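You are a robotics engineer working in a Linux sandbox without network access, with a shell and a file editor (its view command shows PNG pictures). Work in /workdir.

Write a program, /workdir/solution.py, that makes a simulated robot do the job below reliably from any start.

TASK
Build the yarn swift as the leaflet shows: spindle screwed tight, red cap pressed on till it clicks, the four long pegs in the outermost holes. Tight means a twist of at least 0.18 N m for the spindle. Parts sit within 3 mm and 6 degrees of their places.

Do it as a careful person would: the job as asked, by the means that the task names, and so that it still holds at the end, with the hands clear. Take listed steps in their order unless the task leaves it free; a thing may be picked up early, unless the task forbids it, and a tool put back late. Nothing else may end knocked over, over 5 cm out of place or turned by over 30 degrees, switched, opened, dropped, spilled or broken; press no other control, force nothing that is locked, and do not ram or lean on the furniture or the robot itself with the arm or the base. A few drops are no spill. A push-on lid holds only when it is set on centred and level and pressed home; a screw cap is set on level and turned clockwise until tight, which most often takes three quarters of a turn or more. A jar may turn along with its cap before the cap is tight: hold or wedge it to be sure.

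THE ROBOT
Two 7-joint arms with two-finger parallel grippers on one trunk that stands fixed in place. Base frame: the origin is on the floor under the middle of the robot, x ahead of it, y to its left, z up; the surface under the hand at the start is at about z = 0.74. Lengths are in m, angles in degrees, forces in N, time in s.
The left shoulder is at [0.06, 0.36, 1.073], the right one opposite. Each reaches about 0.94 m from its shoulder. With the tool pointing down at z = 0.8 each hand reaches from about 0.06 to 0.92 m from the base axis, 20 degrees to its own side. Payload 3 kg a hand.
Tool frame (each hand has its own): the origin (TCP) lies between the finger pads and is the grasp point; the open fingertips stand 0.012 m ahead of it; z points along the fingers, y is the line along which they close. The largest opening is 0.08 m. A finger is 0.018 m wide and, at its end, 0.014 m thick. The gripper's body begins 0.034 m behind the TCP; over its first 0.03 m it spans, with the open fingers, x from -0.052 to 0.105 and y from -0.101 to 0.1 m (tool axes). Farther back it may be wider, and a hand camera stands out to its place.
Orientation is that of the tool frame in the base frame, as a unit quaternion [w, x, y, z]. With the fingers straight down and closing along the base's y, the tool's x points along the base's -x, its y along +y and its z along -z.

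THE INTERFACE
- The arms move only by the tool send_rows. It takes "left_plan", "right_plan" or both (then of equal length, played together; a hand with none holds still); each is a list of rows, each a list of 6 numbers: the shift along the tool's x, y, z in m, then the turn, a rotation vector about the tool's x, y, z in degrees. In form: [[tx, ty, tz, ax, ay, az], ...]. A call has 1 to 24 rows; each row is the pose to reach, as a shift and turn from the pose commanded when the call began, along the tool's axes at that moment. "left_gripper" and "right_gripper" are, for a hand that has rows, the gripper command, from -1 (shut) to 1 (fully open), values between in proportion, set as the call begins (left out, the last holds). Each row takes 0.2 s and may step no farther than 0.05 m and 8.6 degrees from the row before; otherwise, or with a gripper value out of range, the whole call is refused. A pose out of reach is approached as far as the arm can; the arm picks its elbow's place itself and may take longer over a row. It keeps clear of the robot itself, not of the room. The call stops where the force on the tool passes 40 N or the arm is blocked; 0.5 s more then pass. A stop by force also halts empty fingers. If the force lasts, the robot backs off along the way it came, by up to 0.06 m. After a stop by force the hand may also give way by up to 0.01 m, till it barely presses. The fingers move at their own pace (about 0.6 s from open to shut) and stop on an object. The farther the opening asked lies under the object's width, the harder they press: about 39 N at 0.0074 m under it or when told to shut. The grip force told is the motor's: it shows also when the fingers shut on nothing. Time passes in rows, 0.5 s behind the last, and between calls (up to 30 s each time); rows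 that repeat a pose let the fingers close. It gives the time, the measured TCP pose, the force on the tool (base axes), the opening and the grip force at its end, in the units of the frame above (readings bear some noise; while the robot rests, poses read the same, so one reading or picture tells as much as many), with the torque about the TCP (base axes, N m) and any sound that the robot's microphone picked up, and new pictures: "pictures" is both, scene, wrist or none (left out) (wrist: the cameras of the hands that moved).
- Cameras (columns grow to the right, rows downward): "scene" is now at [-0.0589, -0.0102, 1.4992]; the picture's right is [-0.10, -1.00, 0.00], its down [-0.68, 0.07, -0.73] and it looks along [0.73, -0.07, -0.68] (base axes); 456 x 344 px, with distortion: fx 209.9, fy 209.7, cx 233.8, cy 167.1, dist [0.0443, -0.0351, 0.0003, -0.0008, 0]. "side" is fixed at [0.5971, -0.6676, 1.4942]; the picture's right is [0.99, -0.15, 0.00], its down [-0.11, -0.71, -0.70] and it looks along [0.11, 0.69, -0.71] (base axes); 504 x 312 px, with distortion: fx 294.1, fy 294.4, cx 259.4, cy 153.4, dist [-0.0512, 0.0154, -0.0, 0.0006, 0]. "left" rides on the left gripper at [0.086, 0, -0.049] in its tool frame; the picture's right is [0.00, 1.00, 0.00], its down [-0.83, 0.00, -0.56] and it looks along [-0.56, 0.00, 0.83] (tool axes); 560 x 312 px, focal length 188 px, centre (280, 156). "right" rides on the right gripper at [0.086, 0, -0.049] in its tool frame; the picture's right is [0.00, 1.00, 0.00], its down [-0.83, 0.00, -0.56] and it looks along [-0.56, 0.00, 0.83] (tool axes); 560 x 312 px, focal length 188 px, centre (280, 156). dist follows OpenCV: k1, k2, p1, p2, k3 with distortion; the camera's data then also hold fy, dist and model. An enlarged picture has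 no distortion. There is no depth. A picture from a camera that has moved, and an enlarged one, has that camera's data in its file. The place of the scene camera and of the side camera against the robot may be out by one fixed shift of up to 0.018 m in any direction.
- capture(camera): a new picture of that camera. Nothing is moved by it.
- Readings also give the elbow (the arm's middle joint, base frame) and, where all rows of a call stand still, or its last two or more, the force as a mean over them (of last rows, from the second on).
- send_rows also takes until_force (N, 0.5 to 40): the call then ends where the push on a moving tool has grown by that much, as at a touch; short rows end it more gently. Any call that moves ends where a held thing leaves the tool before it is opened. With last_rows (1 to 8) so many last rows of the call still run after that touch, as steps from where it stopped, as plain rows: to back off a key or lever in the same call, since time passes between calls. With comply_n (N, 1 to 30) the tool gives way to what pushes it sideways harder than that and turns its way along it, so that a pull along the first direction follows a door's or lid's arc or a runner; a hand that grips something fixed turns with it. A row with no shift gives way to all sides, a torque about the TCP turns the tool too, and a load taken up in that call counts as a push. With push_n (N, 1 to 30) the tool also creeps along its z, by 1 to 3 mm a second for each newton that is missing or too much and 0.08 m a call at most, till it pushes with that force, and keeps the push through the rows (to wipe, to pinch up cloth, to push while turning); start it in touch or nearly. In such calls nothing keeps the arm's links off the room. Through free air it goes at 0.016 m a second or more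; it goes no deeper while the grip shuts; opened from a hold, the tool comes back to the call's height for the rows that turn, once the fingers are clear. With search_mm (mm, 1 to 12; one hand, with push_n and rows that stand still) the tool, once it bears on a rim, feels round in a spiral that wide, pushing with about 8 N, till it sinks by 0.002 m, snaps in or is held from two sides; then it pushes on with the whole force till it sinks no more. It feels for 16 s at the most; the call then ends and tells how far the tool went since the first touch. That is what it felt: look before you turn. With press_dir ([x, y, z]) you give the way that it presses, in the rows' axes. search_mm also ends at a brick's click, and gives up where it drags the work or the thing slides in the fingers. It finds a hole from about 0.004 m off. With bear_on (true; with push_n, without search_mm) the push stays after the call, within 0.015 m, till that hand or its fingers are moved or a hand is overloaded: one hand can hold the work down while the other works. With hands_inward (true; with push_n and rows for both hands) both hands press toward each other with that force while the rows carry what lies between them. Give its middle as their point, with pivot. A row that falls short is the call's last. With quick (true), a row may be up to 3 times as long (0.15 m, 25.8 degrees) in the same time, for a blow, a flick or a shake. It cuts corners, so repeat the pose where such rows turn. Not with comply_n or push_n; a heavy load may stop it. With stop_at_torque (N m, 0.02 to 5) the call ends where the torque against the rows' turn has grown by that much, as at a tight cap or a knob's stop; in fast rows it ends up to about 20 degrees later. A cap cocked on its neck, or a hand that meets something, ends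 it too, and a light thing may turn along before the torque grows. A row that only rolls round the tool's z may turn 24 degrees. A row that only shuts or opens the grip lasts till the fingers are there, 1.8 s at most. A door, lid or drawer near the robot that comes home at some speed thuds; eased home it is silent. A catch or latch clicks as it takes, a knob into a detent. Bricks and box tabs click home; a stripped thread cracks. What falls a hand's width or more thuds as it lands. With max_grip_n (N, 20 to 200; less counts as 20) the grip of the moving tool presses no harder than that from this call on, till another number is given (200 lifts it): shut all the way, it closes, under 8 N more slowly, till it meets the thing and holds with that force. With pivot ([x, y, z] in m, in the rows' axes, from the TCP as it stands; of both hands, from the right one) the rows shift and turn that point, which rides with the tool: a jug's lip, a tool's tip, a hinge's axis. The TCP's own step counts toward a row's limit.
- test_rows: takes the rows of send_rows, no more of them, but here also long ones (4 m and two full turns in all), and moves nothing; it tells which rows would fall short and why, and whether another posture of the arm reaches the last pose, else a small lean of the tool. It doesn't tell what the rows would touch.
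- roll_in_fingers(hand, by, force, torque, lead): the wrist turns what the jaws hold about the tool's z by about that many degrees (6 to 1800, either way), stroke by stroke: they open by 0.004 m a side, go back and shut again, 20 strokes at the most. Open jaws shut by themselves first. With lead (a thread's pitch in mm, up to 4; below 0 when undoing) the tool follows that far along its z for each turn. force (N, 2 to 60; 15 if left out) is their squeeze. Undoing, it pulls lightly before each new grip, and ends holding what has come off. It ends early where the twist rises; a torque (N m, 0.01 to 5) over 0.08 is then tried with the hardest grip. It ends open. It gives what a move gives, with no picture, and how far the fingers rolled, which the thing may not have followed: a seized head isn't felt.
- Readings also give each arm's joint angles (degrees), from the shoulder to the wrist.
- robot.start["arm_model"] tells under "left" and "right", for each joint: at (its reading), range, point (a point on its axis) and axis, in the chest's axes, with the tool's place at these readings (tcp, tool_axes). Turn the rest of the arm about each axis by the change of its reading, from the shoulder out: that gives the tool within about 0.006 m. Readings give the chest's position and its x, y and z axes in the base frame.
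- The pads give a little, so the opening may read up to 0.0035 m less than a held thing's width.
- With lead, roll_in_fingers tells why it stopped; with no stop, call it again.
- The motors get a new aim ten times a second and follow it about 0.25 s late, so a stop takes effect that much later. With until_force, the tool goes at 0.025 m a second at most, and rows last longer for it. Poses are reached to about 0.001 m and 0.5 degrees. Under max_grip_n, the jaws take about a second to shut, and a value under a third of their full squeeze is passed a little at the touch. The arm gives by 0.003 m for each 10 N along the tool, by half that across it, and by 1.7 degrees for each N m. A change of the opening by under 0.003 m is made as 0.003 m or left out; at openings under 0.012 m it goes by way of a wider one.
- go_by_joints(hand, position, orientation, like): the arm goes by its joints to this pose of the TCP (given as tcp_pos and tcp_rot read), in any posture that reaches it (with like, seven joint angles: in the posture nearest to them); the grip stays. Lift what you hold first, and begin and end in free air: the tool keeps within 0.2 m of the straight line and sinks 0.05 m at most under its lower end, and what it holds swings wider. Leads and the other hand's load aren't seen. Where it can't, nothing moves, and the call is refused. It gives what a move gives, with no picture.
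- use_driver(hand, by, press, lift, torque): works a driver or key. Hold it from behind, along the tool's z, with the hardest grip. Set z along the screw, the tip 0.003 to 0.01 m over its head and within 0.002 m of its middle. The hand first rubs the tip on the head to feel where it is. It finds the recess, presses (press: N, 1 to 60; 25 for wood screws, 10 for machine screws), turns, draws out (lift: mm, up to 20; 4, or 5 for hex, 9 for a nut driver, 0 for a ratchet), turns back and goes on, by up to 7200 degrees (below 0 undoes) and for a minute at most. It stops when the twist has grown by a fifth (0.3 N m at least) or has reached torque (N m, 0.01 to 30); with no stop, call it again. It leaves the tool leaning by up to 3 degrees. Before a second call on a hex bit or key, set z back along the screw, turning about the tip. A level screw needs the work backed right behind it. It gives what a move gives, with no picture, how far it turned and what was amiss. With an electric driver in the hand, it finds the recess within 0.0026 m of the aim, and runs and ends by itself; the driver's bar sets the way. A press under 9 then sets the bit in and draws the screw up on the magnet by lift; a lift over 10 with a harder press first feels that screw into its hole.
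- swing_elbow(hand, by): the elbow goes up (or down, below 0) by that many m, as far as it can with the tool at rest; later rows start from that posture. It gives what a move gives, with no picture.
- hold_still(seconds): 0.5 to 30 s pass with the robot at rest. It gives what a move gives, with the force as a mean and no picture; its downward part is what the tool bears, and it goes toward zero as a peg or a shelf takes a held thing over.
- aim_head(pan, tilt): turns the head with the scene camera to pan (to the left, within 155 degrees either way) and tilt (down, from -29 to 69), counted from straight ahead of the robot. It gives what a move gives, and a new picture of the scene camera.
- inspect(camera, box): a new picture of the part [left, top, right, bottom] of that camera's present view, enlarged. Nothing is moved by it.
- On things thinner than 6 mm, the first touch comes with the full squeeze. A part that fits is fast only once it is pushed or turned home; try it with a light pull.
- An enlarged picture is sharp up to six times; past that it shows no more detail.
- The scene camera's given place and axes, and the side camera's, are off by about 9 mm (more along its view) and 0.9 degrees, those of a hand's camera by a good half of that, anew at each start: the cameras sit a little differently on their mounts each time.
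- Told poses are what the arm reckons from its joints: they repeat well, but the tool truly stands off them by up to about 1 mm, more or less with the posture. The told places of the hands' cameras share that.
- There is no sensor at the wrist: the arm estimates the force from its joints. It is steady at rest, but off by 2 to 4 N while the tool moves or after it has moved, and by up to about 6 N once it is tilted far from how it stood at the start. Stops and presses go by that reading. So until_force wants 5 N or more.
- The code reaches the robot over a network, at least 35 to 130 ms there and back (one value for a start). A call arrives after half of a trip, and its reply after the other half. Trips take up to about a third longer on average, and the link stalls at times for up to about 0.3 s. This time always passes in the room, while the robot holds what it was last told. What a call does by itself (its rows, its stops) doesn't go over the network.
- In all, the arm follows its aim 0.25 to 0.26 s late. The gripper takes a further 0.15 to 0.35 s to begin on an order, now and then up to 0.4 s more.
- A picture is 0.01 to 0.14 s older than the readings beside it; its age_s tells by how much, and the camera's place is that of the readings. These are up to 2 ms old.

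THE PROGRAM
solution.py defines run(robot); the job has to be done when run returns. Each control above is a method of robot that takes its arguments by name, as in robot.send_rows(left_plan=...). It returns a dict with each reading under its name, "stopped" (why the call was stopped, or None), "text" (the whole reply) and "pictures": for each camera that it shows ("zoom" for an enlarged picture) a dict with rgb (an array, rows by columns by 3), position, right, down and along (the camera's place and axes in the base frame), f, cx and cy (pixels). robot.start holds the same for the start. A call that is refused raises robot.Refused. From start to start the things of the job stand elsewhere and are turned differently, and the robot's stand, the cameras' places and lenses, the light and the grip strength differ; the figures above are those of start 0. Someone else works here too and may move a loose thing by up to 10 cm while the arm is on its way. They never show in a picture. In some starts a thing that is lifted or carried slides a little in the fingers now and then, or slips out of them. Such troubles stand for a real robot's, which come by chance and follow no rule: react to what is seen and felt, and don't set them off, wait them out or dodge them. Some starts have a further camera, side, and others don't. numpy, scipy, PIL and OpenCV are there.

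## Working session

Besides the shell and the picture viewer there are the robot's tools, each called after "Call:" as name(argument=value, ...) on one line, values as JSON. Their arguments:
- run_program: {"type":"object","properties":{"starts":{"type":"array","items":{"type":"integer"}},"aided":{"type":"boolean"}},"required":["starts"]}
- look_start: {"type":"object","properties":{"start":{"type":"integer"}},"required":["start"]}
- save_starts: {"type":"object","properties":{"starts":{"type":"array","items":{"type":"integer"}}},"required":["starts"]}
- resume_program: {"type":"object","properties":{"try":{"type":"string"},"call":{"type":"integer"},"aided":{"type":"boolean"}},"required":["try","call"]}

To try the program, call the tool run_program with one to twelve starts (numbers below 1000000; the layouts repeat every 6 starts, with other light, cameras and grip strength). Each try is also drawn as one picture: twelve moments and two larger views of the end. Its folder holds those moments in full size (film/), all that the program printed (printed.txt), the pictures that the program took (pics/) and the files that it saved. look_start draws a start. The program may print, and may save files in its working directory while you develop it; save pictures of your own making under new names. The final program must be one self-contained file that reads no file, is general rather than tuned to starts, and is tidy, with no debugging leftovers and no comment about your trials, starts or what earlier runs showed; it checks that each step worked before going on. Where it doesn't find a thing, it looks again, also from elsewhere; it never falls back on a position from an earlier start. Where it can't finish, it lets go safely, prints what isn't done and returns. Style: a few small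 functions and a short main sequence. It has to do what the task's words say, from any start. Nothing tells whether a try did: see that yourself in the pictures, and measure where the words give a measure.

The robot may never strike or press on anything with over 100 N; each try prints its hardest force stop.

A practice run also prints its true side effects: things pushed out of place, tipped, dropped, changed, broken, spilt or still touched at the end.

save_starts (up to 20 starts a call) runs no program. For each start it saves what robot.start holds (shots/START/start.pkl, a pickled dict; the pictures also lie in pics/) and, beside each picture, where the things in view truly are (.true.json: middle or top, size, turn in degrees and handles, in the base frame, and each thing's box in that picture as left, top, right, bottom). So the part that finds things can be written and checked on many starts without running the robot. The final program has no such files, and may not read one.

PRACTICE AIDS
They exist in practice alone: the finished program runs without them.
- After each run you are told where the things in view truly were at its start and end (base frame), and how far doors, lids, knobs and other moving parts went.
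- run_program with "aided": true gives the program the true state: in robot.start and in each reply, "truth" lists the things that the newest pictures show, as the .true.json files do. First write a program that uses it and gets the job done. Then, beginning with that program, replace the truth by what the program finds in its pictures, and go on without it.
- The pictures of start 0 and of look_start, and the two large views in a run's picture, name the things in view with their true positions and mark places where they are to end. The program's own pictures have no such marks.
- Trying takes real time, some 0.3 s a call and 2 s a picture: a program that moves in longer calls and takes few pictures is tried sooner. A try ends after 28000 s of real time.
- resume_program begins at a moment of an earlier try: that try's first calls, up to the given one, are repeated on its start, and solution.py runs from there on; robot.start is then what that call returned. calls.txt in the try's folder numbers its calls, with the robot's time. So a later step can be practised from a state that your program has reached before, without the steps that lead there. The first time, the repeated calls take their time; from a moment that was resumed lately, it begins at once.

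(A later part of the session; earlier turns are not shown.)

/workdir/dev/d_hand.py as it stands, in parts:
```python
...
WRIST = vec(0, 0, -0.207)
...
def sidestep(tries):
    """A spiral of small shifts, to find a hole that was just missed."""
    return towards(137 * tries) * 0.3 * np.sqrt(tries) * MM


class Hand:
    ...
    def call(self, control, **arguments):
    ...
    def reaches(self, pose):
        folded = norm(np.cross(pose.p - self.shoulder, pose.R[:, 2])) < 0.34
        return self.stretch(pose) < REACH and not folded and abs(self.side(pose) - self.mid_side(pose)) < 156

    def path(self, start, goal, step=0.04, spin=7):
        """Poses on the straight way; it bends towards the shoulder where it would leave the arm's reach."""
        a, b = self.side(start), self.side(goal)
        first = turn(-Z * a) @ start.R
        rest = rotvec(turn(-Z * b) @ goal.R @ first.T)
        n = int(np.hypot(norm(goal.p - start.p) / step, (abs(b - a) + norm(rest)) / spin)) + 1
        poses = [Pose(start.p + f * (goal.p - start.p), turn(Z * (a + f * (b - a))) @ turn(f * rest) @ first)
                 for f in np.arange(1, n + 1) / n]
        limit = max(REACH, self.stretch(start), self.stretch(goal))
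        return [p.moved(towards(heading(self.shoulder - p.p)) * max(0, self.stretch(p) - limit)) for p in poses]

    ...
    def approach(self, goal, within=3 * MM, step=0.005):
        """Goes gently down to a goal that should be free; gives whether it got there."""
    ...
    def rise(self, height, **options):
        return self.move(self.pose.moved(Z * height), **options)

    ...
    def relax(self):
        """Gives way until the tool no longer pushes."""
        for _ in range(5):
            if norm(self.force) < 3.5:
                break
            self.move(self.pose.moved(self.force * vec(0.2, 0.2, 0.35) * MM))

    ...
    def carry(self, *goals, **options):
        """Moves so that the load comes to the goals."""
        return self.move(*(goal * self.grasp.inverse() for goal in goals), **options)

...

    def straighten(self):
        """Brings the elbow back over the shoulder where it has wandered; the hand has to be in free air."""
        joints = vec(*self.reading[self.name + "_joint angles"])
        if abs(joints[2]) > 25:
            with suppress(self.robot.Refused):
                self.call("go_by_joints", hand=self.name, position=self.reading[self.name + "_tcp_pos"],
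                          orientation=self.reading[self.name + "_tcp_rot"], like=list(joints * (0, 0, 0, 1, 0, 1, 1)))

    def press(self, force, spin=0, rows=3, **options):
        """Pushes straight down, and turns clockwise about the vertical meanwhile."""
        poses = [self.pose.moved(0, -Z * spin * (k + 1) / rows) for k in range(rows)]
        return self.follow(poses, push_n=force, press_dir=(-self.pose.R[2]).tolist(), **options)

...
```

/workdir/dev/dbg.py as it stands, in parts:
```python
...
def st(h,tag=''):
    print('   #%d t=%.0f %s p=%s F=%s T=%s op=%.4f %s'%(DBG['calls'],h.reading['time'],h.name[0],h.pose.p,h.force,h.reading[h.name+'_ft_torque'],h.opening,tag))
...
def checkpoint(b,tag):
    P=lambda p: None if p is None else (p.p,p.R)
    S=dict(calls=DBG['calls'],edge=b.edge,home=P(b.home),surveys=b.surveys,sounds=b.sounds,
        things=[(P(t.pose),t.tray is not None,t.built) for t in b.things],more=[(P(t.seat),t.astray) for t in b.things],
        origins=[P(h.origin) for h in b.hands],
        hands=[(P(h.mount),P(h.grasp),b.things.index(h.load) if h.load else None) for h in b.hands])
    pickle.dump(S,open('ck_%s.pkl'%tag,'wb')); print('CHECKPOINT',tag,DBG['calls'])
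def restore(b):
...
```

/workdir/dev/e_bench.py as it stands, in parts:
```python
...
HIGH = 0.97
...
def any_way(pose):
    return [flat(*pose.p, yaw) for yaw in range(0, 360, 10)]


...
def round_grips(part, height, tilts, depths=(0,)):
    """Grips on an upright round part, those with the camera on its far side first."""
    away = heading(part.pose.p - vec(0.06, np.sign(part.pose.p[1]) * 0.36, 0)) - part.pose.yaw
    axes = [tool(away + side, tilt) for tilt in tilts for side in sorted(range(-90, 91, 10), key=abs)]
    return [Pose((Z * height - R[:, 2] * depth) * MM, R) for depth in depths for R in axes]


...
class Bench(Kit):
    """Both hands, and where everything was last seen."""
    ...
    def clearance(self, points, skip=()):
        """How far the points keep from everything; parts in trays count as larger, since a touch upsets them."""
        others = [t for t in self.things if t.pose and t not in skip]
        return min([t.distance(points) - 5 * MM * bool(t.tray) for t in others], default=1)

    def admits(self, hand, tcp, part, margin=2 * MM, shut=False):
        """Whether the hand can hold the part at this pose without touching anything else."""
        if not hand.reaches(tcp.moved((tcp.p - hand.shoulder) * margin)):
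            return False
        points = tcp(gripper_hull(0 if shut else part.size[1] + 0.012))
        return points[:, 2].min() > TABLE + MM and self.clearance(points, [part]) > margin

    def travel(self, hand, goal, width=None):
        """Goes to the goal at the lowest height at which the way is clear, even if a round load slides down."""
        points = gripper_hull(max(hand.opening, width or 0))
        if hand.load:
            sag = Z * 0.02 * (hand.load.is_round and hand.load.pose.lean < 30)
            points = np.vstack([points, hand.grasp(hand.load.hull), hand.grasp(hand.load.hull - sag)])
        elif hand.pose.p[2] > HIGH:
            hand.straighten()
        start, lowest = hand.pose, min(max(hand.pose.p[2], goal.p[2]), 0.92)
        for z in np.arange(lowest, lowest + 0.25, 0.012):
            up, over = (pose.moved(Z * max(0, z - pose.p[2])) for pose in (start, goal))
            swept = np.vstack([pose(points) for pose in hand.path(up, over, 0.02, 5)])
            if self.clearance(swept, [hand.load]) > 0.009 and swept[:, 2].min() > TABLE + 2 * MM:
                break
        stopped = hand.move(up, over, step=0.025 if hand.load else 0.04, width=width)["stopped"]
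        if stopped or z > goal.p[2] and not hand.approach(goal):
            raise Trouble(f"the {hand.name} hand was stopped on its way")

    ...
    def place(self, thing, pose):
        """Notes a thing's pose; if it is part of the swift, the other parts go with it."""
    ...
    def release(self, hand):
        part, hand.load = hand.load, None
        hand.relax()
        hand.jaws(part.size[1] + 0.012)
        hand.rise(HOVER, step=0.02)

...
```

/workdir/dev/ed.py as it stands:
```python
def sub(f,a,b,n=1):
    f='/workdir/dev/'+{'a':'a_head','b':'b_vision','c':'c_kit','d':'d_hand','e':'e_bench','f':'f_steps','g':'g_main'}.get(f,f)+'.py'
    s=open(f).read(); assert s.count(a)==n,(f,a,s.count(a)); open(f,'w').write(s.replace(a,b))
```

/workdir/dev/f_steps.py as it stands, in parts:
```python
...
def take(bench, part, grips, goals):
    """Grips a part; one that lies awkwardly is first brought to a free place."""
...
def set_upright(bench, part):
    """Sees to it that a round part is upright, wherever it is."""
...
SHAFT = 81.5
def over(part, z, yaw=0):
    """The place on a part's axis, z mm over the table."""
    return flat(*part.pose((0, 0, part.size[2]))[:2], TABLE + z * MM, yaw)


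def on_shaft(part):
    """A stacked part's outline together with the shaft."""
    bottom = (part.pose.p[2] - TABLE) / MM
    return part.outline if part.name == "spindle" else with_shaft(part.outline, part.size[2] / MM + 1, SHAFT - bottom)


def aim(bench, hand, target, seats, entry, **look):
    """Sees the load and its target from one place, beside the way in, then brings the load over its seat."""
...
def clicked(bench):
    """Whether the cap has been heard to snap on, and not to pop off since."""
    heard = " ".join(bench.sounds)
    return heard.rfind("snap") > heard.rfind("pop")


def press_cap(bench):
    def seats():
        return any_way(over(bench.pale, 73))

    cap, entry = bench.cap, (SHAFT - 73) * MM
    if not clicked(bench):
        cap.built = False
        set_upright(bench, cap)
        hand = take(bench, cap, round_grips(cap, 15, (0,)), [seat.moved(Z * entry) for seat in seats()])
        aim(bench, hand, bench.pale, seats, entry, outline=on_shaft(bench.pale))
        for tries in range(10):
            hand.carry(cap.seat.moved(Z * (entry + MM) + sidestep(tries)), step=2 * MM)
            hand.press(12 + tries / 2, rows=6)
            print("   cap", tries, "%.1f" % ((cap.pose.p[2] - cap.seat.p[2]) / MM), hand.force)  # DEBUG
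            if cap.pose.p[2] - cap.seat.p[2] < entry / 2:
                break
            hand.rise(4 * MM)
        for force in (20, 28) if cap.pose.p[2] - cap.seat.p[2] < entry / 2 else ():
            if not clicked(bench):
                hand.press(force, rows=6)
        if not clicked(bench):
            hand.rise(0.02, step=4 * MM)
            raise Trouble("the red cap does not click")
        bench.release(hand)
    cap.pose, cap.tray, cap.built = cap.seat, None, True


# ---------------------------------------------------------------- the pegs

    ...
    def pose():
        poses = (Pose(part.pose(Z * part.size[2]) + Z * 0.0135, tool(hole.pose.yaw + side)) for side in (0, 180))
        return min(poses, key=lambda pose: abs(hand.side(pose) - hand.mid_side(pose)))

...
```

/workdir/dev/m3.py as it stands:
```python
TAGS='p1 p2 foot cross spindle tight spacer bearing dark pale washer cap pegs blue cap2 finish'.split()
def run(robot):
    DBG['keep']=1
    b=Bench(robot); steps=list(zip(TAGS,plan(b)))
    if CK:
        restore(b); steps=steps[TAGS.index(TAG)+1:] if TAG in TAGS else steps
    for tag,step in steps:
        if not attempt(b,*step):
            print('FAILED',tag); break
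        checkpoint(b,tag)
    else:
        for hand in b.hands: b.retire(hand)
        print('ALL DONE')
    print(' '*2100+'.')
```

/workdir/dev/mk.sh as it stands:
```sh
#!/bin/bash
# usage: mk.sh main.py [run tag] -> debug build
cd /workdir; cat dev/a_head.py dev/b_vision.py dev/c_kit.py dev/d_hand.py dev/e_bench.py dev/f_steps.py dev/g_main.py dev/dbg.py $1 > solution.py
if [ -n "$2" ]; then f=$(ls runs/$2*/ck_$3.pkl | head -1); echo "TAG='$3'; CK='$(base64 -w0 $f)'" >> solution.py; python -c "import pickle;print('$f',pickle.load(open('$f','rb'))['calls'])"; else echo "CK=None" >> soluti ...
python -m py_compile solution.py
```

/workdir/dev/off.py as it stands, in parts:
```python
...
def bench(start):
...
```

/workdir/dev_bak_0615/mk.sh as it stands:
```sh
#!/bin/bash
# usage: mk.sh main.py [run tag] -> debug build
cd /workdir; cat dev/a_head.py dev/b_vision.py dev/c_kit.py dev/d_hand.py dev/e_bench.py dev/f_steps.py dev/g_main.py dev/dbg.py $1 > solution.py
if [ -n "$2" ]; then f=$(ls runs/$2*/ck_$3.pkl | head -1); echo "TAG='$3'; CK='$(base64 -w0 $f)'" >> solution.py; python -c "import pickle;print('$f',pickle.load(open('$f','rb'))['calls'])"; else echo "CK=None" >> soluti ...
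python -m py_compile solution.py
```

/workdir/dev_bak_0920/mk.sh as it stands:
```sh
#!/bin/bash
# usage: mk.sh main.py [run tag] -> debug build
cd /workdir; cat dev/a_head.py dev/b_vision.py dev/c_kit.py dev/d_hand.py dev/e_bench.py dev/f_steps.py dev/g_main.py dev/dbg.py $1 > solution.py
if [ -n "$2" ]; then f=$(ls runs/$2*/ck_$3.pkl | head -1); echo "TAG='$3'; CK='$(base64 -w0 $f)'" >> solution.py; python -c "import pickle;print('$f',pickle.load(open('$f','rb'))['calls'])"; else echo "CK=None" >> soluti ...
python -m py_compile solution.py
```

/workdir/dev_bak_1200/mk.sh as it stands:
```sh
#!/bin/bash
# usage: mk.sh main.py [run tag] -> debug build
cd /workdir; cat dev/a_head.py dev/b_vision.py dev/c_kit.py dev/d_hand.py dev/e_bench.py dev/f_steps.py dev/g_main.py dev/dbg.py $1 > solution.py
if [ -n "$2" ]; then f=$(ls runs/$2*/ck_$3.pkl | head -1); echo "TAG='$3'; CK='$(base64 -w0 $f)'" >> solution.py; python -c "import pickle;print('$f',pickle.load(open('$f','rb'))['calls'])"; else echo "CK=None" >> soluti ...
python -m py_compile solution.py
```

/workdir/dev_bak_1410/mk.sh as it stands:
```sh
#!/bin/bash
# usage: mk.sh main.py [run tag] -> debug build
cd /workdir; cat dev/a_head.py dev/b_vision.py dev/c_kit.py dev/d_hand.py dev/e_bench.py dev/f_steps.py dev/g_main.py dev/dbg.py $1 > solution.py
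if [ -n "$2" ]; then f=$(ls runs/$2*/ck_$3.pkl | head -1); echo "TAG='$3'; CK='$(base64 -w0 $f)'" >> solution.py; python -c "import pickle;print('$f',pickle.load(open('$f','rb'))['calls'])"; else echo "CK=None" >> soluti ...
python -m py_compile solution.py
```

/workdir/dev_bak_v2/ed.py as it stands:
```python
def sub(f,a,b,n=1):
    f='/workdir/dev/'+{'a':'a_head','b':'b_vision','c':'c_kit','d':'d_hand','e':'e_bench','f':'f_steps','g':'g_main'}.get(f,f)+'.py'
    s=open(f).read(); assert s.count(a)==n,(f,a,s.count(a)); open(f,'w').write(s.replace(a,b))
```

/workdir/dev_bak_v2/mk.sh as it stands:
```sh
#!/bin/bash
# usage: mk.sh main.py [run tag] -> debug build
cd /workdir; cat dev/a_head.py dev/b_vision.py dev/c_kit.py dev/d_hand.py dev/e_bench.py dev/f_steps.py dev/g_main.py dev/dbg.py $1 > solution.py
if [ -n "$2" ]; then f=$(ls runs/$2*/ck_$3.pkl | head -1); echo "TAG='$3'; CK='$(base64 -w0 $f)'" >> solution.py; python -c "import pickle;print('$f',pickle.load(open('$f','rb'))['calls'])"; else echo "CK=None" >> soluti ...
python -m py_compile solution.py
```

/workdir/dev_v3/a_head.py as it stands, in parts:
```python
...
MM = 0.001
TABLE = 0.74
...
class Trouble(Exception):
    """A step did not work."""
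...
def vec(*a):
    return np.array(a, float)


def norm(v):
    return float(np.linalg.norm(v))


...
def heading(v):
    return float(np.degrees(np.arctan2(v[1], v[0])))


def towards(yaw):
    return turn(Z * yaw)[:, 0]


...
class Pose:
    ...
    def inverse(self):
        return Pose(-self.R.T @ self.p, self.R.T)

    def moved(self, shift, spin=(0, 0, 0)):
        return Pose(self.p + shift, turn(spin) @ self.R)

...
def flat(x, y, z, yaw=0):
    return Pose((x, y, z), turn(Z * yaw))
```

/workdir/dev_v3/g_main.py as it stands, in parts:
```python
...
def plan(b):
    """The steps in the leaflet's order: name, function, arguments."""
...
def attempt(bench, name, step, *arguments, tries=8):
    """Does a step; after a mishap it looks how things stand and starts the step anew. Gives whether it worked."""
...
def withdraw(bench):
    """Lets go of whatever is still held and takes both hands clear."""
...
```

View /workdir/runs/082_start64/film.png

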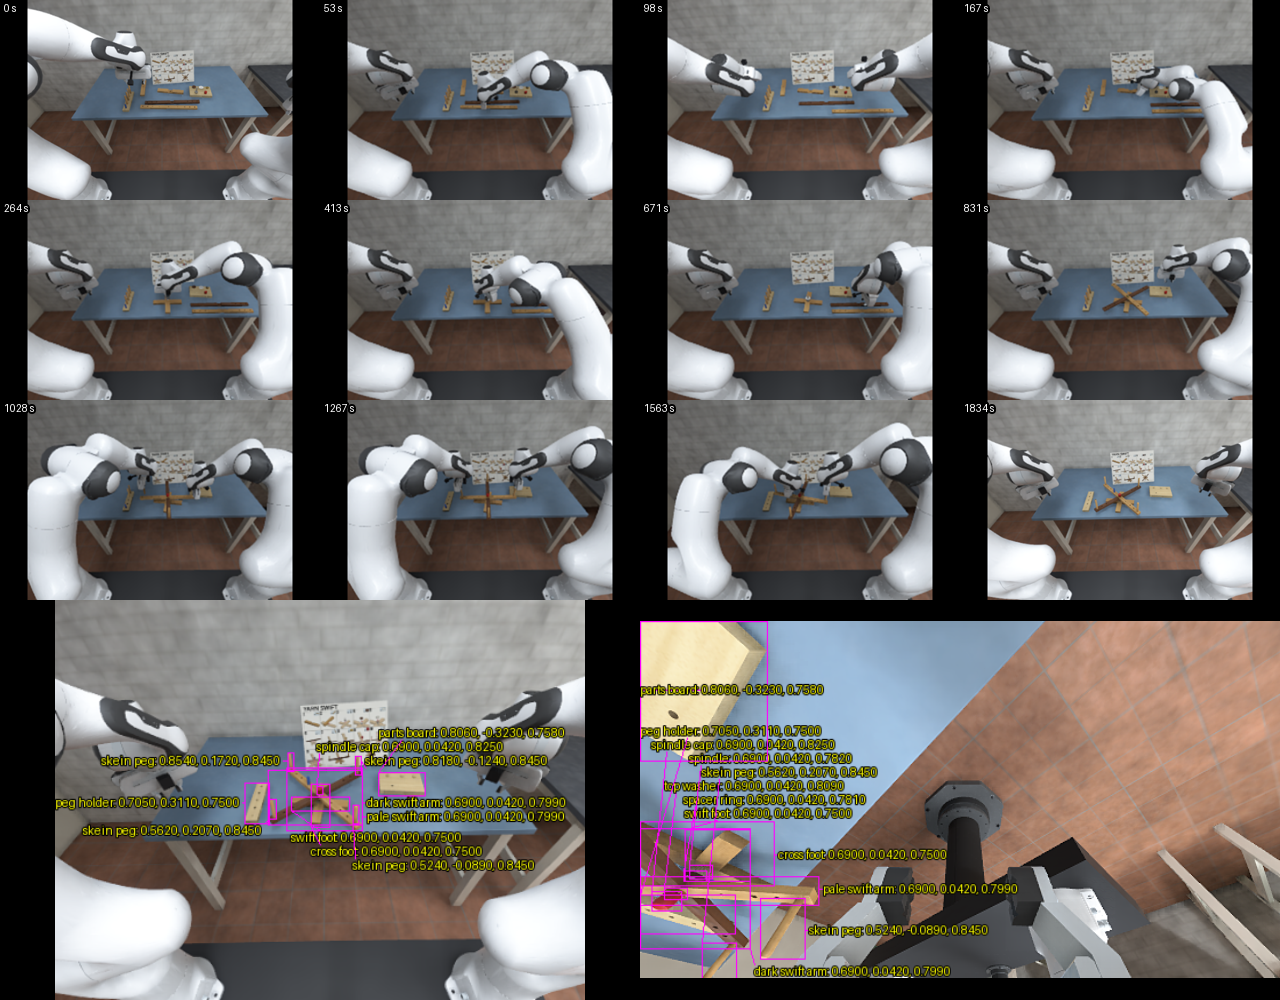

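```bash
cd /workdir && cat > /tmp/e2.py <<'EOF'
exec(open('/workdir/dev/ed.py').read())
sub('d','''    def path(self, start, goal, step=0.04, spin=7):
''','''    def wrist_meets(self, pose, points):
        """Whether one of the points lies in the space that the wrist's joints may take."""
        joint = pose(WRIST + 0.088 * towards(heading(pose.inverse()(self.shoulder))))
        return any(norm(point - joint) < 0.135 and (point - joint) @ pose.R[:, 2] < 0.07 for point in points)

    def path(self, start, goal, step=0.04, spin=7):
''')
sub('e','''    def admits(self, hand, tcp, part, margin=2 * MM, shut=False):
        """Whether the hand can hold the part at this pose without touching anything else."""
        if not hand.reaches(tcp.moved((tcp.p - hand.shoulder) * margin)):
''','''    def peaks(self):
        return [peg.pose(Z * peg.size[2]) for peg in self.pegs if peg.built]

    def admits(self, hand, tcp, part, margin=2 * MM, shut=False):
        """Whether the hand can hold the part at this pose without touching anything else."""
        if not hand.reaches(tcp.moved((tcp.p - hand.shoulder) * margin)) or hand.wrist_meets(tcp, self.peaks()):
''')
sub('e','''            swept = np.vstack([pose(points) for pose in hand.path(up, over, 0.02, 5)])
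            if self.clearance(swept, [hand.load]) > 0.009 and swept[:, 2].min() > TABLE + 2 * MM:
                break
''','''            poses = hand.path(up, over, 0.02, 5)
            swept = np.vstack([pose(points) for pose in poses])
            if (self.clearance(swept, [hand.load]) > 0.009 and swept[:, 2].min() > TABLE + 2 * MM
                    and not any(hand.wrist_meets(pose, self.peaks()) for pose in poses)):
                break
''')
s=open('/workdir/dev/f_steps.py').read()
a=s.index('def press_cap(bench):'); z=s.index('# ---------------------------------------------------------------- the pegs')
s=s[:a]+'''def snap_on(bench, hand, entry):
    """Feels the cap onto the shaft and presses it harder and harder, until it clicks."""
    cap = hand.load
    for tries in range(10):
        hand.carry(cap.seat.moved(Z * (entry + MM) + sidestep(tries)), step=2 * MM)
        hand.press(12 + tries / 2, rows=6)
        print("   cap", tries, "%.1f" % ((cap.pose.p[2] - cap.seat.p[2]) / MM), hand.force)  # DEBUG
        if cap.pose.p[2] - cap.seat.p[2] < entry / 2:
            break
        hand.rise(4 * MM)
    else:
        return
    for force in (20, 28):
        if not clicked(bench):
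            hand.press(force, rows=6)
            st(hand, "pressed")  # DEBUG
    for _ in range(6):
        if not clicked(bench) and norm(hand.force) < 35:
            hand.rise(-MM)
            st(hand, "further")  # DEBUG


def press_cap(bench):
    def seats():
        return any_way(over(bench.pale, 73))

    cap, entry = bench.cap, (SHAFT - 73) * MM
    if not clicked(bench):
        cap.built = False
        set_upright(bench, cap)
        hand = take(bench, cap, round_grips(cap, 15, (0,)), [seat.moved(Z * entry) for seat in seats()])
        aim(bench, hand, bench.pale, seats, entry, outline=on_shaft(bench.pale))
        snap_on(bench, hand, entry)
        if not clicked(bench):
            hand.relax()
            hand.rise(0.02, step=4 * MM)
            raise Trouble("the red cap does not click")
        bench.release(hand)
    cap.pose, cap.tray, cap.built = cap.seat, None, True


'''+s[z:]
open('/workdir/dev/f_steps.py','w').write(s)
EOF
python /tmp/e2.py && OMP_NUM_THREADS=1 timeout 570 python dev/t_lie2.py 120 | cut -c1-700; dev/mk.sh dev/m3.py 082 blue
```

```text
blue 40 ok 40 direct 12 drags 1 asides 2 max t 3
  fail []
  multi [(72, '117', '22', ['s0/-40']), (0, '129', '4', ['s15/0', 's0/-40']), (63, '302', '4', ['d120'])]
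long 40 ok 37 direct 5 drags 2 asides 1 max t 19
  fail [(67, '290', '1', '-46'), (70, '362', '16', '26'), (88, '362', '2', '-35')]
  multi [(91, '249', '2', ['s-45/0', 'd30']), (22, '258', '1', ['s-30/0', 'd90']), (112, '341', '52', ['s22/0', 's0/-80'])]
washer 40 ok 40 direct 5 drags 7 asides 12 max t 6
  fail []
  multi [(89, '54', '3', ['s8/0', 's0/80', 'd60']), (113, '89', '0', ['s-22/0', 's0/-80', 'd60']), (56, '101', '30', ['s-15/0', 's0/80']), (2, '103', '19', ['s-8/0', 's0/40']), (86, '103', '34', ['s0/40', 'd90']), (35, '103', '20', ['s30/0', 's0/80']), (44, '106', '40', ['s-8/0', 's0/80']), (71, '107', '12', ['s8/0', 's0/80']), (47, '110', '36', ['s-8/0', 's0/80']), (11, '112', '43', ['s-8/0', 's0/80']), (68, '122', '24', ['s22/0', 's0/40']), (41, '123', '46', ['s-45/0', 's0/40']), (53, '151', '67', ['s22/0', 'd60']), (104, '167', '75', ['s22/0', 'd60'])]
runs/082_start64/ck_blue.pkl 949
```

Call:
resume_program(try="082_start64", call=949, aided=true)

```text
start 64: the program ran to its end; ended at 1594 s after 9 calls; force stops 0; side effects: none; picture: runs/083_start64/film.png
truly, at the start (base frame, m): swift foot middle [0.823, -0.053, 0.75], turned -99.0 degrees; cross foot middle [0.89, 0.205, 0.75], turned 1.0 degrees; spacer ring middle [0.846, -0.272, 0.777], turned -96.0 degrees; bearing washer middle [0.84, -0.336, 0.774], turned -96.0 degrees; top washer middle [0.834, -0.391, 0.774], turned -96.0 degrees; dark swift arm middle [0.68, -0.06, 0.748], turned -90.0 degrees; pale swift arm middle [0.622, -0.028, 0.748], turned -93.0 degrees; skein peg middle [0.66, 0.312, 0.798], turned -91.0 degrees; skein peg middle [0.705, 0.311, 0.798], turned -91.0 degrees; skein peg middle [0.75, 0.31, 0.798], turned -91.0 degrees; skein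 peg middle [0.795, 0.309, 0.798], turned -91.0 degrees; yarn end peg middle [0.615, 0.312, 0.773], turned -91.0 degrees; spindle middle [0.775, -0.279, 0.786], turned -96.0 degrees; spindle cap middle [0.767, -0.359, 0.776], turned -96.0 degrees; peg holder middle [0.705, 0.311, 0.75], turned -91.0 degrees
truly, at the end (base frame, m): swift foot middle [0.68, -0.021, 0.75], turned -99.0 degrees; cross foot middle [0.68, -0.021, 0.75], turned -9.0 degrees; spacer ring middle [0.68, -0.022, 0.781], turned -93.0 degrees; top washer middle [0.68, -0.022, 0.809], turned 98.0 degrees; dark swift arm middle [0.68, -0.021, 0.799], turned 140.0 degrees; pale swift arm middle [0.68, -0.021, 0.799], turned -130.0 degrees; skein peg middle [0.84, -0.158, 0.845], turned -130.0 degrees; skein peg middle [0.545, -0.183, 0.845], turned 141.0 degrees; skein peg middle [0.522, 0.113, 0.845], turned 51.0 degrees; skein peg middle [0.815, 0.139, 0.845], turned -47.0 degrees; yarn end peg middle [0.544, 0.05, 0.746], turned -97.0 degrees; spindle middle [0.68, -0.021, 0.782], turned -118.0 degrees; spindle cap middle [0.678, -0.018, 0.828], turned -107.0 degrees; peg holder middle [0.705, 0.311, 0.75], turned -91.0 degrees; parts board middle [0.806, -0.323, 0.758], turned -96.0 degrees
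he left hand was stopped on its way
CHECKPOINT trouble954 954
red cap still on: the left hand was stopped on its way
CHECKPOINT trouble955 955
red cap still on: the left hand was stopped on its way
CHECKPOINT trouble956 956
red cap still on: the left hand was stopped on its way
CHECKPOINT trouble957 957
red cap still on: the left hand was stopped on its way
CHECKPOINT trouble958 958
FAILED cap2
                                                                                                                                                                                                                                                                                                                                                                                                                                                                                                                                                                                                                                                                                                                                                                                                                                                                                                                                                                                                                                                                                                                                                                                                                                                                                                                                                                                                                                                                                                                                                                                                                                                                                                                                                                                                                                                                                                                                                                                                                                                                                  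                                                                                                  .
```

```bash
cd /workdir && grep -v '^[ .]*$' runs/083_start64/printed.txt | cut -c1-260; diff <(head -949 runs/082_start64/calls.txt) <(head -949 runs/083_start64/calls.txt) | head -8;  diff <(head -795 runs/081_start64/calls.txt) <(head -795 runs/082_start64/calls.txt) | head -8
```

```text
   #951 t=1585 l p=[0.6762 0.0935 0.9478] F=[ 0.9  2.3 -1.6] T=[-0.06, 0.49, 0.11] op=0.0381 {} ['left hand out of reach, approached as far as the arm can: row 4 (row 4: joint 2, 7 at its end (1 is at the shoulder); short by 0.004 m and 2.0 degrees)']
red cap still on: the left hand was stopped on its way
CHECKPOINT trouble951 951
red cap still on: the left hand was stopped on its way
CHECKPOINT trouble952 952
red cap still on: the left hand was stopped on its way
CHECKPOINT trouble953 953
red cap still on: the left hand was stopped on its way
CHECKPOINT trouble954 954
red cap still on: the left hand was stopped on its way
CHECKPOINT trouble955 955
red cap still on: the left hand was stopped on its way
CHECKPOINT trouble956 956
red cap still on: the left hand was stopped on its way
CHECKPOINT trouble957 957
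red cap still on: the left hand was stopped on its way
CHECKPOINT trouble958 958
FAILED cap2
795,906c795,906
< 795 1329.2 s send_rows
< 796 1333.1 s send_rows
< 797 1338.1 s send_rows
< 798 1338.1 s inspect
< 799 1339.1 s inspect
< 800 1339.2 s inspect
< 801 1340.0 s inspect
```

View /workdir/runs/083_start64/film.png

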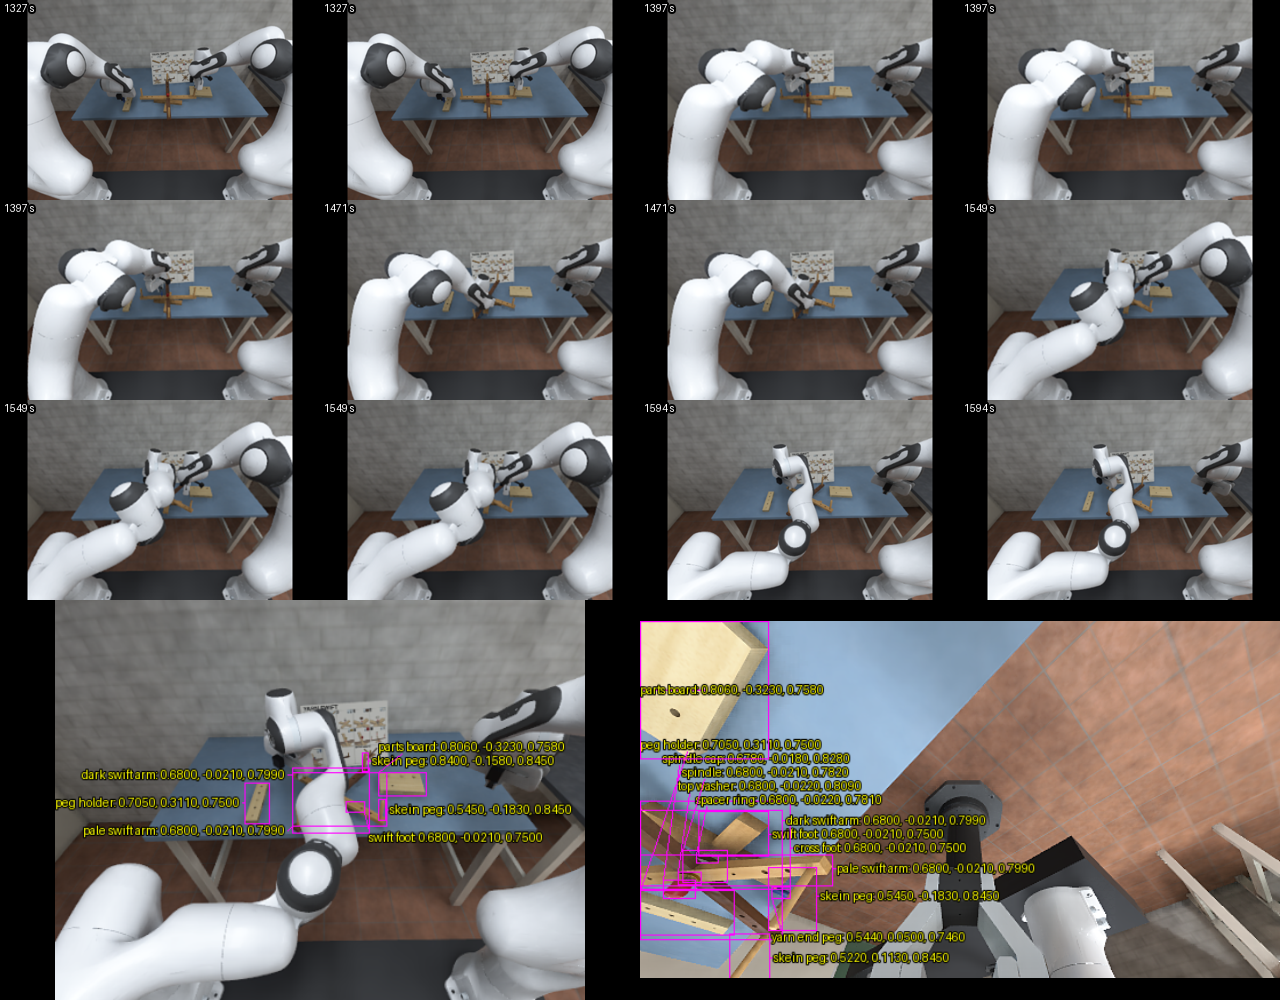

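```bash
cd /workdir; sed -n '792,800p' runs/082_start64/calls.txt; echo; sed -n '792,800p' runs/083_start64/calls.txt; wc -l runs/08[23]_start64/calls.txt; head -3 runs/083_start64/joints.txt; tail -2 runs/083_start64/joints.txt; cat dev/m9.py | head -50
```

```text
792 1321.0 s send_rows
793 1323.0 s send_rows
794 1326.8 s send_rows
795 1329.2 s send_rows
796 1333.1 s send_rows
797 1338.1 s send_rows
798 1338.1 s inspect
799 1339.1 s inspect
800 1339.2 s inspect

792 1321.0 s send_rows
793 1323.0 s send_rows
794 1326.8 s send_rows
795 1331.8 s send_rows
796 1335.5 s send_rows
797 1340.5 s send_rows
798 1340.6 s inspect
799 1341.5 s inspect
800 1341.6 s inspect
 1100 runs/082_start64/calls.txt
  958 runs/083_start64/calls.txt
 2058 total
950 r [-11.8, -4.3, -5.1, 138.0, -0.5, 46.3, -151.7] [ 0.5201 -0.5     0.9812] -45
951 l [78.2, 98.8, -106.9, 89.4, 89.5, 102.6, 118.8] [0.6762 0.0935 0.9478] -51
952 l [80.6, 98.5, -106.5, 94.8, 90.2, 102.1, 118.5] [0.6658 0.1057 0.954 ] -48
957 l [86.7, 93.7, -103.1, 106.2, 89.1, 96.7, 118.9] [0.6428 0.1322 0.9665] -42
958 l [86.5, 98.6, -106.2, 108.9, 93.8, 100.6, 118.7] [0.638  0.1395 0.9693] -41
def run(robot):
    r=dict(robot.start); h=Hand(robot,'right',r,[])
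    def see(tag):
        h.call('inspect',camera='right',box=[180,100,460,256])
        print(tag,h.pose.p,h.opening,h.force,true_of('top washer',vec(0.83,-0.39)) if 0 else [(t['centre'],t['tilt']) for t in DBG.get('truth',[]) if t['name']=='top washer'])
    see('start'); p=h.pose
    h.approach(p.moved(-Z*0.045)); see('-45')
    for d in (55,62,66,69,72,75):
        h.approach(p.moved(-Z*d*MM),0.7*MM); see(-d)
    h.jaws(0); see('shut')
```

```bash
cd /workdir && cat > /tmp/e3.py <<'EOF'
exec(open('/workdir/dev/ed.py').read())
sub('e','''        if stopped or z > goal.p[2] and not hand.approach(goal):
''','''        if "out of reach" in (stopped or "") and hand.pose.p[2] > HIGH - 0.04:
            hand.straighten()
        if stopped or z > goal.p[2] and not hand.approach(goal):
''')
EOF
python /tmp/e3.py; cat > dev/m14.py <<'EOF'
TAGS='p1 p2 foot cross spindle tight spacer bearing dark pale washer cap pegs blue cap2 finish'.split()
def run(robot):
    b=Bench(robot); restore(b)
    b.place(b.dark,flat(0.68,-0.021,0.791,140)); b.home=b.foot.pose
    b.blue.built=False; b.blue.astray=True; b.blue.seat=None; b.blue.pose=flat(0.57,0.05,TABLE)
    b.surveys=0
    for tag,step in list(zip(TAGS,plan(b)))[13:]:
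        if not attempt(b,*step,tries=6):
            print('FAILED',tag); break
        checkpoint(b,tag)
    else:
        withdraw(b); print('ALL DONE')
    print(' '*2100+'.')
EOF
dev/mk.sh dev/m14.py 082 blue
```

```text
runs/082_start64/ck_blue.pkl 949
```

Call:
resume_program(try="082_start64", call=949, aided=true)

```text
start 64: the program ran to its end; ended at 1611 s after 24 calls; force stops 0; side effects: none; picture: runs/084_start64/film.png
truly, at the start (base frame, m): swift foot middle [0.823, -0.053, 0.75], turned -99.0 degrees; cross foot middle [0.89, 0.205, 0.75], turned 1.0 degrees; spacer ring middle [0.846, -0.272, 0.777], turned -96.0 degrees; bearing washer middle [0.84, -0.336, 0.774], turned -96.0 degrees; top washer middle [0.834, -0.391, 0.774], turned -96.0 degrees; dark swift arm middle [0.68, -0.06, 0.748], turned -90.0 degrees; pale swift arm middle [0.622, -0.028, 0.748], turned -93.0 degrees; skein peg middle [0.66, 0.312, 0.798], turned -91.0 degrees; skein peg middle [0.705, 0.311, 0.798], turned -91.0 degrees; skein peg middle [0.75, 0.31, 0.798], turned -91.0 degrees; skein peg middle [0.795, 0.309, 0.798], turned -91.0 degrees; yarn end peg middle [0.615, 0.312, 0.773], turned -91.0 degrees; spindle middle [0.775, -0.279, 0.786], turned -96.0 degrees; spindle cap middle [0.767, -0.359, 0.776], turned -96.0 degrees; peg holder middle [0.705, 0.311, 0.75], turned -91.0 degrees
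truly, at the end (base frame, m): swift foot middle [0.68, -0.021, 0.75], turned -99.0 degrees; cross foot middle [0.68, -0.021, 0.75], turned -9.0 degrees; top washer middle [0.68, -0.022, 0.809], turned 98.0 degrees; dark swift arm middle [0.68, -0.021, 0.799], turned 140.0 degrees; pale swift arm middle [0.68, -0.021, 0.799], turned -130.0 degrees; skein peg middle [0.84, -0.158, 0.845], turned -130.0 degrees; skein peg middle [0.545, -0.183, 0.845], turned 141.0 degrees; skein peg middle [0.522, 0.113, 0.845], turned 51.0 degrees; skein peg middle [0.815, 0.139, 0.845], turned -47.0 degrees; yarn end peg middle [0.544, 0.05, 0.746], turned -97.0 degrees; spindle middle [0.68, -0.021, 0.782], turned -118.0 degrees; spindle cap middle [0.678, -0.018, 0.828], turned -107.0 degrees; parts board middle [0.806, -0.323, 0.758], turned -96.0 degrees; peg holder middle [0.705, 0.311, 0.75], turned -91.0 degrees; leaflet middle [1.055, -0.084, 0.873], turned -85.0 degrees

yarn end peg: the left hand was stopped on its way
CHECKPOINT trouble957 957
yarn end peg: the left hand was stopped on its way
CHECKPOINT trouble961 961
yarn end peg: the left hand was stopped on its way
CHECKPOINT trouble965 965
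yarn end peg: the left hand was stopped on its way
CHECKPOINT trouble969 969
yarn end peg: the left hand was stopped on its way
CHECKPOINT trouble973 973
FAILED blue
                                                                                                                                                                                                                                                                                                                                                                                                                                                                                                                                                                                                                                                                                                                                                                                                                                                                                                                                                                                                                                                                                                                                                                                                                                                                                                                                                                                                                                                                                                                                                                                                                                                                                                                                                                                                                                                                                                                                                                                                                                                                                                                                                                                    .
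```

```bash
cd /workdir && grep -v '^[ .]*$' runs/084_start64/printed.txt | cut -c1-200 | grep -v "parts board\|peg holder q"
```

```text
   #952 t=1584 l p=[0.6395 0.1444 1.0122] F=[-0.3  1.  -1.2] T=[0.02, 0.22, 0.2] op=0.0798 {} ['left hand out of reach, approached as far as the arm can: row 8 (row 8: joint 2, 7 at its end (1 is at t
yarn end peg: the left hand was stopped on its way
CHECKPOINT trouble953 953
yarn end peg: the left hand was stopped on its way
CHECKPOINT trouble957 957
yarn end peg: the left hand was stopped on its way
CHECKPOINT trouble961 961
yarn end peg: the left hand was stopped on its way
CHECKPOINT trouble965 965
yarn end peg: the left hand was stopped on its way
CHECKPOINT trouble969 969
yarn end peg: the left hand was stopped on its way
CHECKPOINT trouble973 973
FAILED blue
```

```bash
cd /workdir && tail -22 runs/084_start64/calls.txt | tr '\n' ';'; tail -4 runs/084_start64/joints.txt; cat > dev/m15.py <<'EOF'
def run(robot):
    b=Bench(robot); restore(b); h=b.hands[1]
    h.rise(0.05)
    j=vec(*h.reading['left_joint angles']); print(j,h.reading['left_elbow'],h.pose.p)
    try: print(h.call("go_by_joints", hand=h.name, position=h.reading[h.name + "_tcp_pos"], orientation=h.reading[h.name + "_tcp_rot"], like=list(j * (0, 0, 0, 1, 0, 1, 1)))['text'][:50])
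    except robot.Refused as e: print('REF',e)
    print(h.reading['left_joint angles'],h.reading['left_elbow'],h.pose.p)
    for k in range(3):
        try: h.call('swing_elbow',hand='left',by=0.3)
        except robot.Refused as e: print('REF',e)
        print(h.reading['left_joint angles'],h.reading['left_elbow'],h.pose.p)
    try: h.call("go_by_joints", hand=h.name, position=[0.57,0.3,1.04], orientation=[0,0,1,0], like=[0,0,0,120,0,55,0])
    except robot.Refused as e: print('REF',e)
    print(h.reading['left_joint angles'],h.reading['left_elbow'],h.pose.p)
EOF
dev/mk.sh dev/m15.py 082 blue
```

```text
952 1583.9 s send_rows;953 1591.7 s go_by_joints;954 1592.6 s send_rows;955 1593.4 s go_by_joints;956 1594.8 s send_rows;957 1595.6 s go_by_joints;958 1596.6 s send_rows;959 1597.4 s go_by_joints;960 1598.6 s send_rows;961 1599.5 s go_by_joints;962 1600.4 s send_rows;963 1601.2 s go_by_joints;964 1602.3 s send_rows;965 1603.2 s go_by_joints;966 1604.2 s send_rows;967 1605.0 s go_by_joints;968 1606.2 s send_rows;969 1607.2 s go_by_joints;970 1608.2 s send_rows;971 1609.0 s go_by_joints;972 1610.2 s send_rows;973 1611.0 s go_by_joints;970 l [-90.8, -90.2, 74.1, 111.1, 87.3, 94.5, 118.8] [0.6347 0.1488 1.0141] -39
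971 l [-91.4, -92.3, 72.8, 111.1, 88.8, 96.3, 118.7] [0.6347 0.1487 1.0142] -39
972 l [-92.0, -94.6, 71.5, 111.3, 90.6, 98.4, 118.7] [0.6337 0.1489 1.014 ] -39
973 l [-91.1, -91.6, 73.3, 111.2, 88.3, 95.8, 118.7] [0.6335 0.1488 1.0141] -39
runs/082_start64/ck_blue.pkl 949
```

Call:
resume_program(try="082_start64", call=949, aided=true)

```text
start 64: the program ran to its end; ended at 1587 s after 6 calls; force stops 0; side effects: none; picture: runs/085_start64/film.png
truly, at the start (base frame, m): swift foot middle [0.823, -0.053, 0.75], turned -99.0 degrees; cross foot middle [0.89, 0.205, 0.75], turned 1.0 degrees; spacer ring middle [0.846, -0.272, 0.777], turned -96.0 degrees; bearing washer middle [0.84, -0.336, 0.774], turned -96.0 degrees; top washer middle [0.834, -0.391, 0.774], turned -96.0 degrees; dark swift arm middle [0.68, -0.06, 0.748], turned -90.0 degrees; pale swift arm middle [0.622, -0.028, 0.748], turned -93.0 degrees; skein peg middle [0.66, 0.312, 0.798], turned -91.0 degrees; skein peg middle [0.705, 0.311, 0.798], turned -91.0 degrees; skein peg middle [0.75, 0.31, 0.798], turned -91.0 degrees; skein peg middle [0.795, 0.309, 0.798], turned -91.0 degrees; yarn end peg middle [0.615, 0.312, 0.773], turned -91.0 degrees; spindle middle [0.775, -0.279, 0.786], turned -96.0 degrees; spindle cap middle [0.767, -0.359, 0.776], turned -96.0 degrees; peg holder middle [0.705, 0.311, 0.75], turned -91.0 degrees
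truly, at the end (base frame, m): swift foot middle [0.68, -0.021, 0.75], turned -99.0 degrees; cross foot middle [0.68, -0.021, 0.75], turned -9.0 degrees; top washer middle [0.68, -0.022, 0.809], turned 98.0 degrees; dark swift arm middle [0.68, -0.021, 0.799], turned 140.0 degrees; pale swift arm middle [0.68, -0.021, 0.799], turned -130.0 degrees; skein peg middle [0.84, -0.158, 0.845], turned -130.0 degrees; skein peg middle [0.545, -0.183, 0.845], turned 141.0 degrees; skein peg middle [0.522, 0.113, 0.845], turned 51.0 degrees; skein peg middle [0.815, 0.139, 0.845], turned -47.0 degrees; yarn end peg middle [0.544, 0.05, 0.746], turned -97.0 degrees; spindle middle [0.68, -0.021, 0.782], turned -118.0 degrees; spindle cap middle [0.678, -0.018, 0.828], turned -107.0 degrees; parts board middle [0.806, -0.323, 0.758], turned -96.0 degrees; peg holder middle [0.705, 0.311, 0.75], turned -91.0 degrees; leaflet middle [1.055, -0.084, 0.873], turned -85.0 degrees
[ 82.7  60.1 -81.5  93.1  47.7  75.5 119.1] [0.1769, 0.0929, 1.2201] [0.6717 0.1093 1.0078]
time: 1580.8
left_tcp_pos: [0.6718, 0.1093, 1.0077
[82.7, 60.2, -81.5, 93.0, 47.7, 75.5, 119.1] [0.1769, 0.0929, 1.2201] [0.6718 0.1093 1.0077]
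   #952 t=1582 l p=[0.6718 0.1093 1.0077] F=[-1.9  1.1 -1.8] T=[0.09, -0.07, 0.19] op=0.0249 {'hand': 'left', 'by': 0.3} ['left hand out of reach, approached as far as the arm can: row 1']
[82.7, 60.2, -81.5, 93.0, 47.7, 75.5, 119.1] [0.1769, 0.0929, 1.2201] [0.6718 0.1093 1.0077]
[82.7, 60.2, -81.5, 93.0, 47.7, 75.5, 119.1] [0.1769, 0.0929, 1.2201] [0.6718 0.1094 1.0077]
[82.7, 60.2, -81.5, 93.0, 47.7, 75.5, 119.1] [0.1769, 0.0929, 1.2201] [0.6718 0.1093 1.0077]
[2.7, -3.9, 3.9, 127.9, 0.2, 55.8, 6.6] [0.1199, 0.3521, 1.3941] [0.5701 0.3009 1.0401]
```

```bash
cd /workdir && cat > /tmp/e4.py <<'EOF'
exec(open('/workdir/dev/ed.py').read())
sub('e','''        if "out of reach" in (stopped or "") and hand.pose.p[2] > HIGH - 0.04:
            hand.straighten()
''','''        if "out of reach" in (stopped or "") and min(hand.pose.p[2], over.p[2]) > HIGH - 0.02 and not hand.load:
            hand.straighten(over)
''')
sub('e','''        elif hand.pose.p[2] > HIGH:
            hand.straighten()
''','''        elif hand.pose.p[2] > HIGH:
            hand.straighten(hand.pose)
''')
sub('d','''    def straighten(self):
        """Brings the elbow back over the shoulder where it has wandered; the hand has to be in free air."""
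        joints = vec(*self.reading[self.name + "_joint angles"])
        if abs(joints[2]) > 25:
            with suppress(self.robot.Refused):
                self.call("go_by_joints", hand=self.name, position=self.reading[self.name + "_tcp_pos"],
                          orientation=self.reading[self.name + "_tcp_rot"], like=list(joints * (0, 0, 0, 1, 0, 1, 1)))
''','''    def straighten(self, goal):
        """Where the elbow has wandered, goes to the goal with it back over the shoulder; only for free air."""
        joints = vec(*self.reading[self.name + "_joint angles"])
        if abs(joints[2]) > 25:
            with suppress(self.robot.Refused):
                self.call("go_by_joints", hand=self.name, position=goal.p.tolist(),
                          orientation=np.roll(Rotation.from_matrix(goal.R).as_quat(), 1).tolist(),
                          like=list(joints * (0, 0, 0, 1, 0, 1, 1)))
''')
EOF
python /tmp/e4.py; dev/mk.sh dev/m14.py 082 blue
```

```text
runs/082_start64/ck_blue.pkl 949
```

Call:
resume_program(try="082_start64", call=949, aided=true)

```text
start 64: the program ran to its end; ended at 1913 s after 182 calls; force stops 0; side effects: none; picture: runs/086_start64/film.png
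truly, at the start (base frame, m): swift foot middle [0.823, -0.053, 0.75], turned -99.0 degrees; cross foot middle [0.89, 0.205, 0.75], turned 1.0 degrees; spacer ring middle [0.846, -0.272, 0.777], turned -96.0 degrees; bearing washer middle [0.84, -0.336, 0.774], turned -96.0 degrees; top washer middle [0.834, -0.391, 0.774], turned -96.0 degrees; dark swift arm middle [0.68, -0.06, 0.748], turned -90.0 degrees; pale swift arm middle [0.622, -0.028, 0.748], turned -93.0 degrees; skein peg middle [0.66, 0.312, 0.798], turned -91.0 degrees; skein peg middle [0.705, 0.311, 0.798], turned -91.0 degrees; skein peg middle [0.75, 0.31, 0.798], turned -91.0 degrees; skein peg middle [0.795, 0.309, 0.798], turned -91.0 degrees; yarn end peg middle [0.615, 0.312, 0.773], turned -91.0 degrees; spindle middle [0.775, -0.279, 0.786], turned -96.0 degrees; spindle cap middle [0.767, -0.359, 0.776], turned -96.0 degrees; peg holder middle [0.705, 0.311, 0.75], turned -91.0 degrees
truly, at the end (base frame, m): swift foot middle [0.68, -0.022, 0.75], turned -99.0 degrees; cross foot middle [0.68, -0.022, 0.75], turned -9.0 degrees; spacer ring middle [0.68, -0.022, 0.781], turned -91.0 degrees; top washer middle [0.68, -0.021, 0.809], turned 86.0 degrees; dark swift arm middle [0.68, -0.021, 0.799], turned 128.0 degrees; pale swift arm middle [0.68, -0.021, 0.799], turned -142.0 degrees; skein peg middle [0.808, -0.187, 0.845], turned -141.0 degrees; skein peg middle [0.515, -0.152, 0.845], turned 129.0 degrees; skein peg middle [0.553, 0.143, 0.845], turned 39.0 degrees; skein peg middle [0.844, 0.109, 0.845], turned -59.0 degrees; yarn end peg middle [0.738, 0.025, 0.82], turned -153.0 degrees; spindle middle [0.68, -0.022, 0.782], turned -118.0 degrees; spindle cap middle [0.68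, -0.022, 0.825], turned -106.0 degrees; peg holder middle [0.705, 0.311, 0.75], turned -91.0 degrees; parts board middle [0.806, -0.323, 0.758], turned -96.0 degrees
08, 0.05, 0.21] op=0.0244 {'push_n': 12.0} ['heard: snap']
   cap 0 -0.9 [-5.1 -3.7 12.2]
CHECKPOINT cap2 1117
SPIN -53.6 0 right
  fit 25 dark arm q=0.96 (0.6808 -0.0214 0.7911 yaw -178.34 lean 0.06) true [0.68, -0.022] bot 0.791 yaw -179.0 tilt 0
  fit 26 dark arm q=0.88 (0.6807 -0.0212 0.7908 yaw 128.10 lean 0.05) true [0.68, -0.021] bot 0.791 yaw 128.0 tilt 0
CHECKPOINT finish 1130
ALL DONE
                                                                                                                                                                                                                                                                                                                                                                                                                                                                                                                                                                                                                                                                                                                                                                                                                                                                                                                                                                                                                                                                                                                                                                                                                                                                                                                                                                                                                                                                                                                                                                                                                                                                                                                                                                                                                                                                                                           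                                                                                                                                                                                                                                                                         .
```

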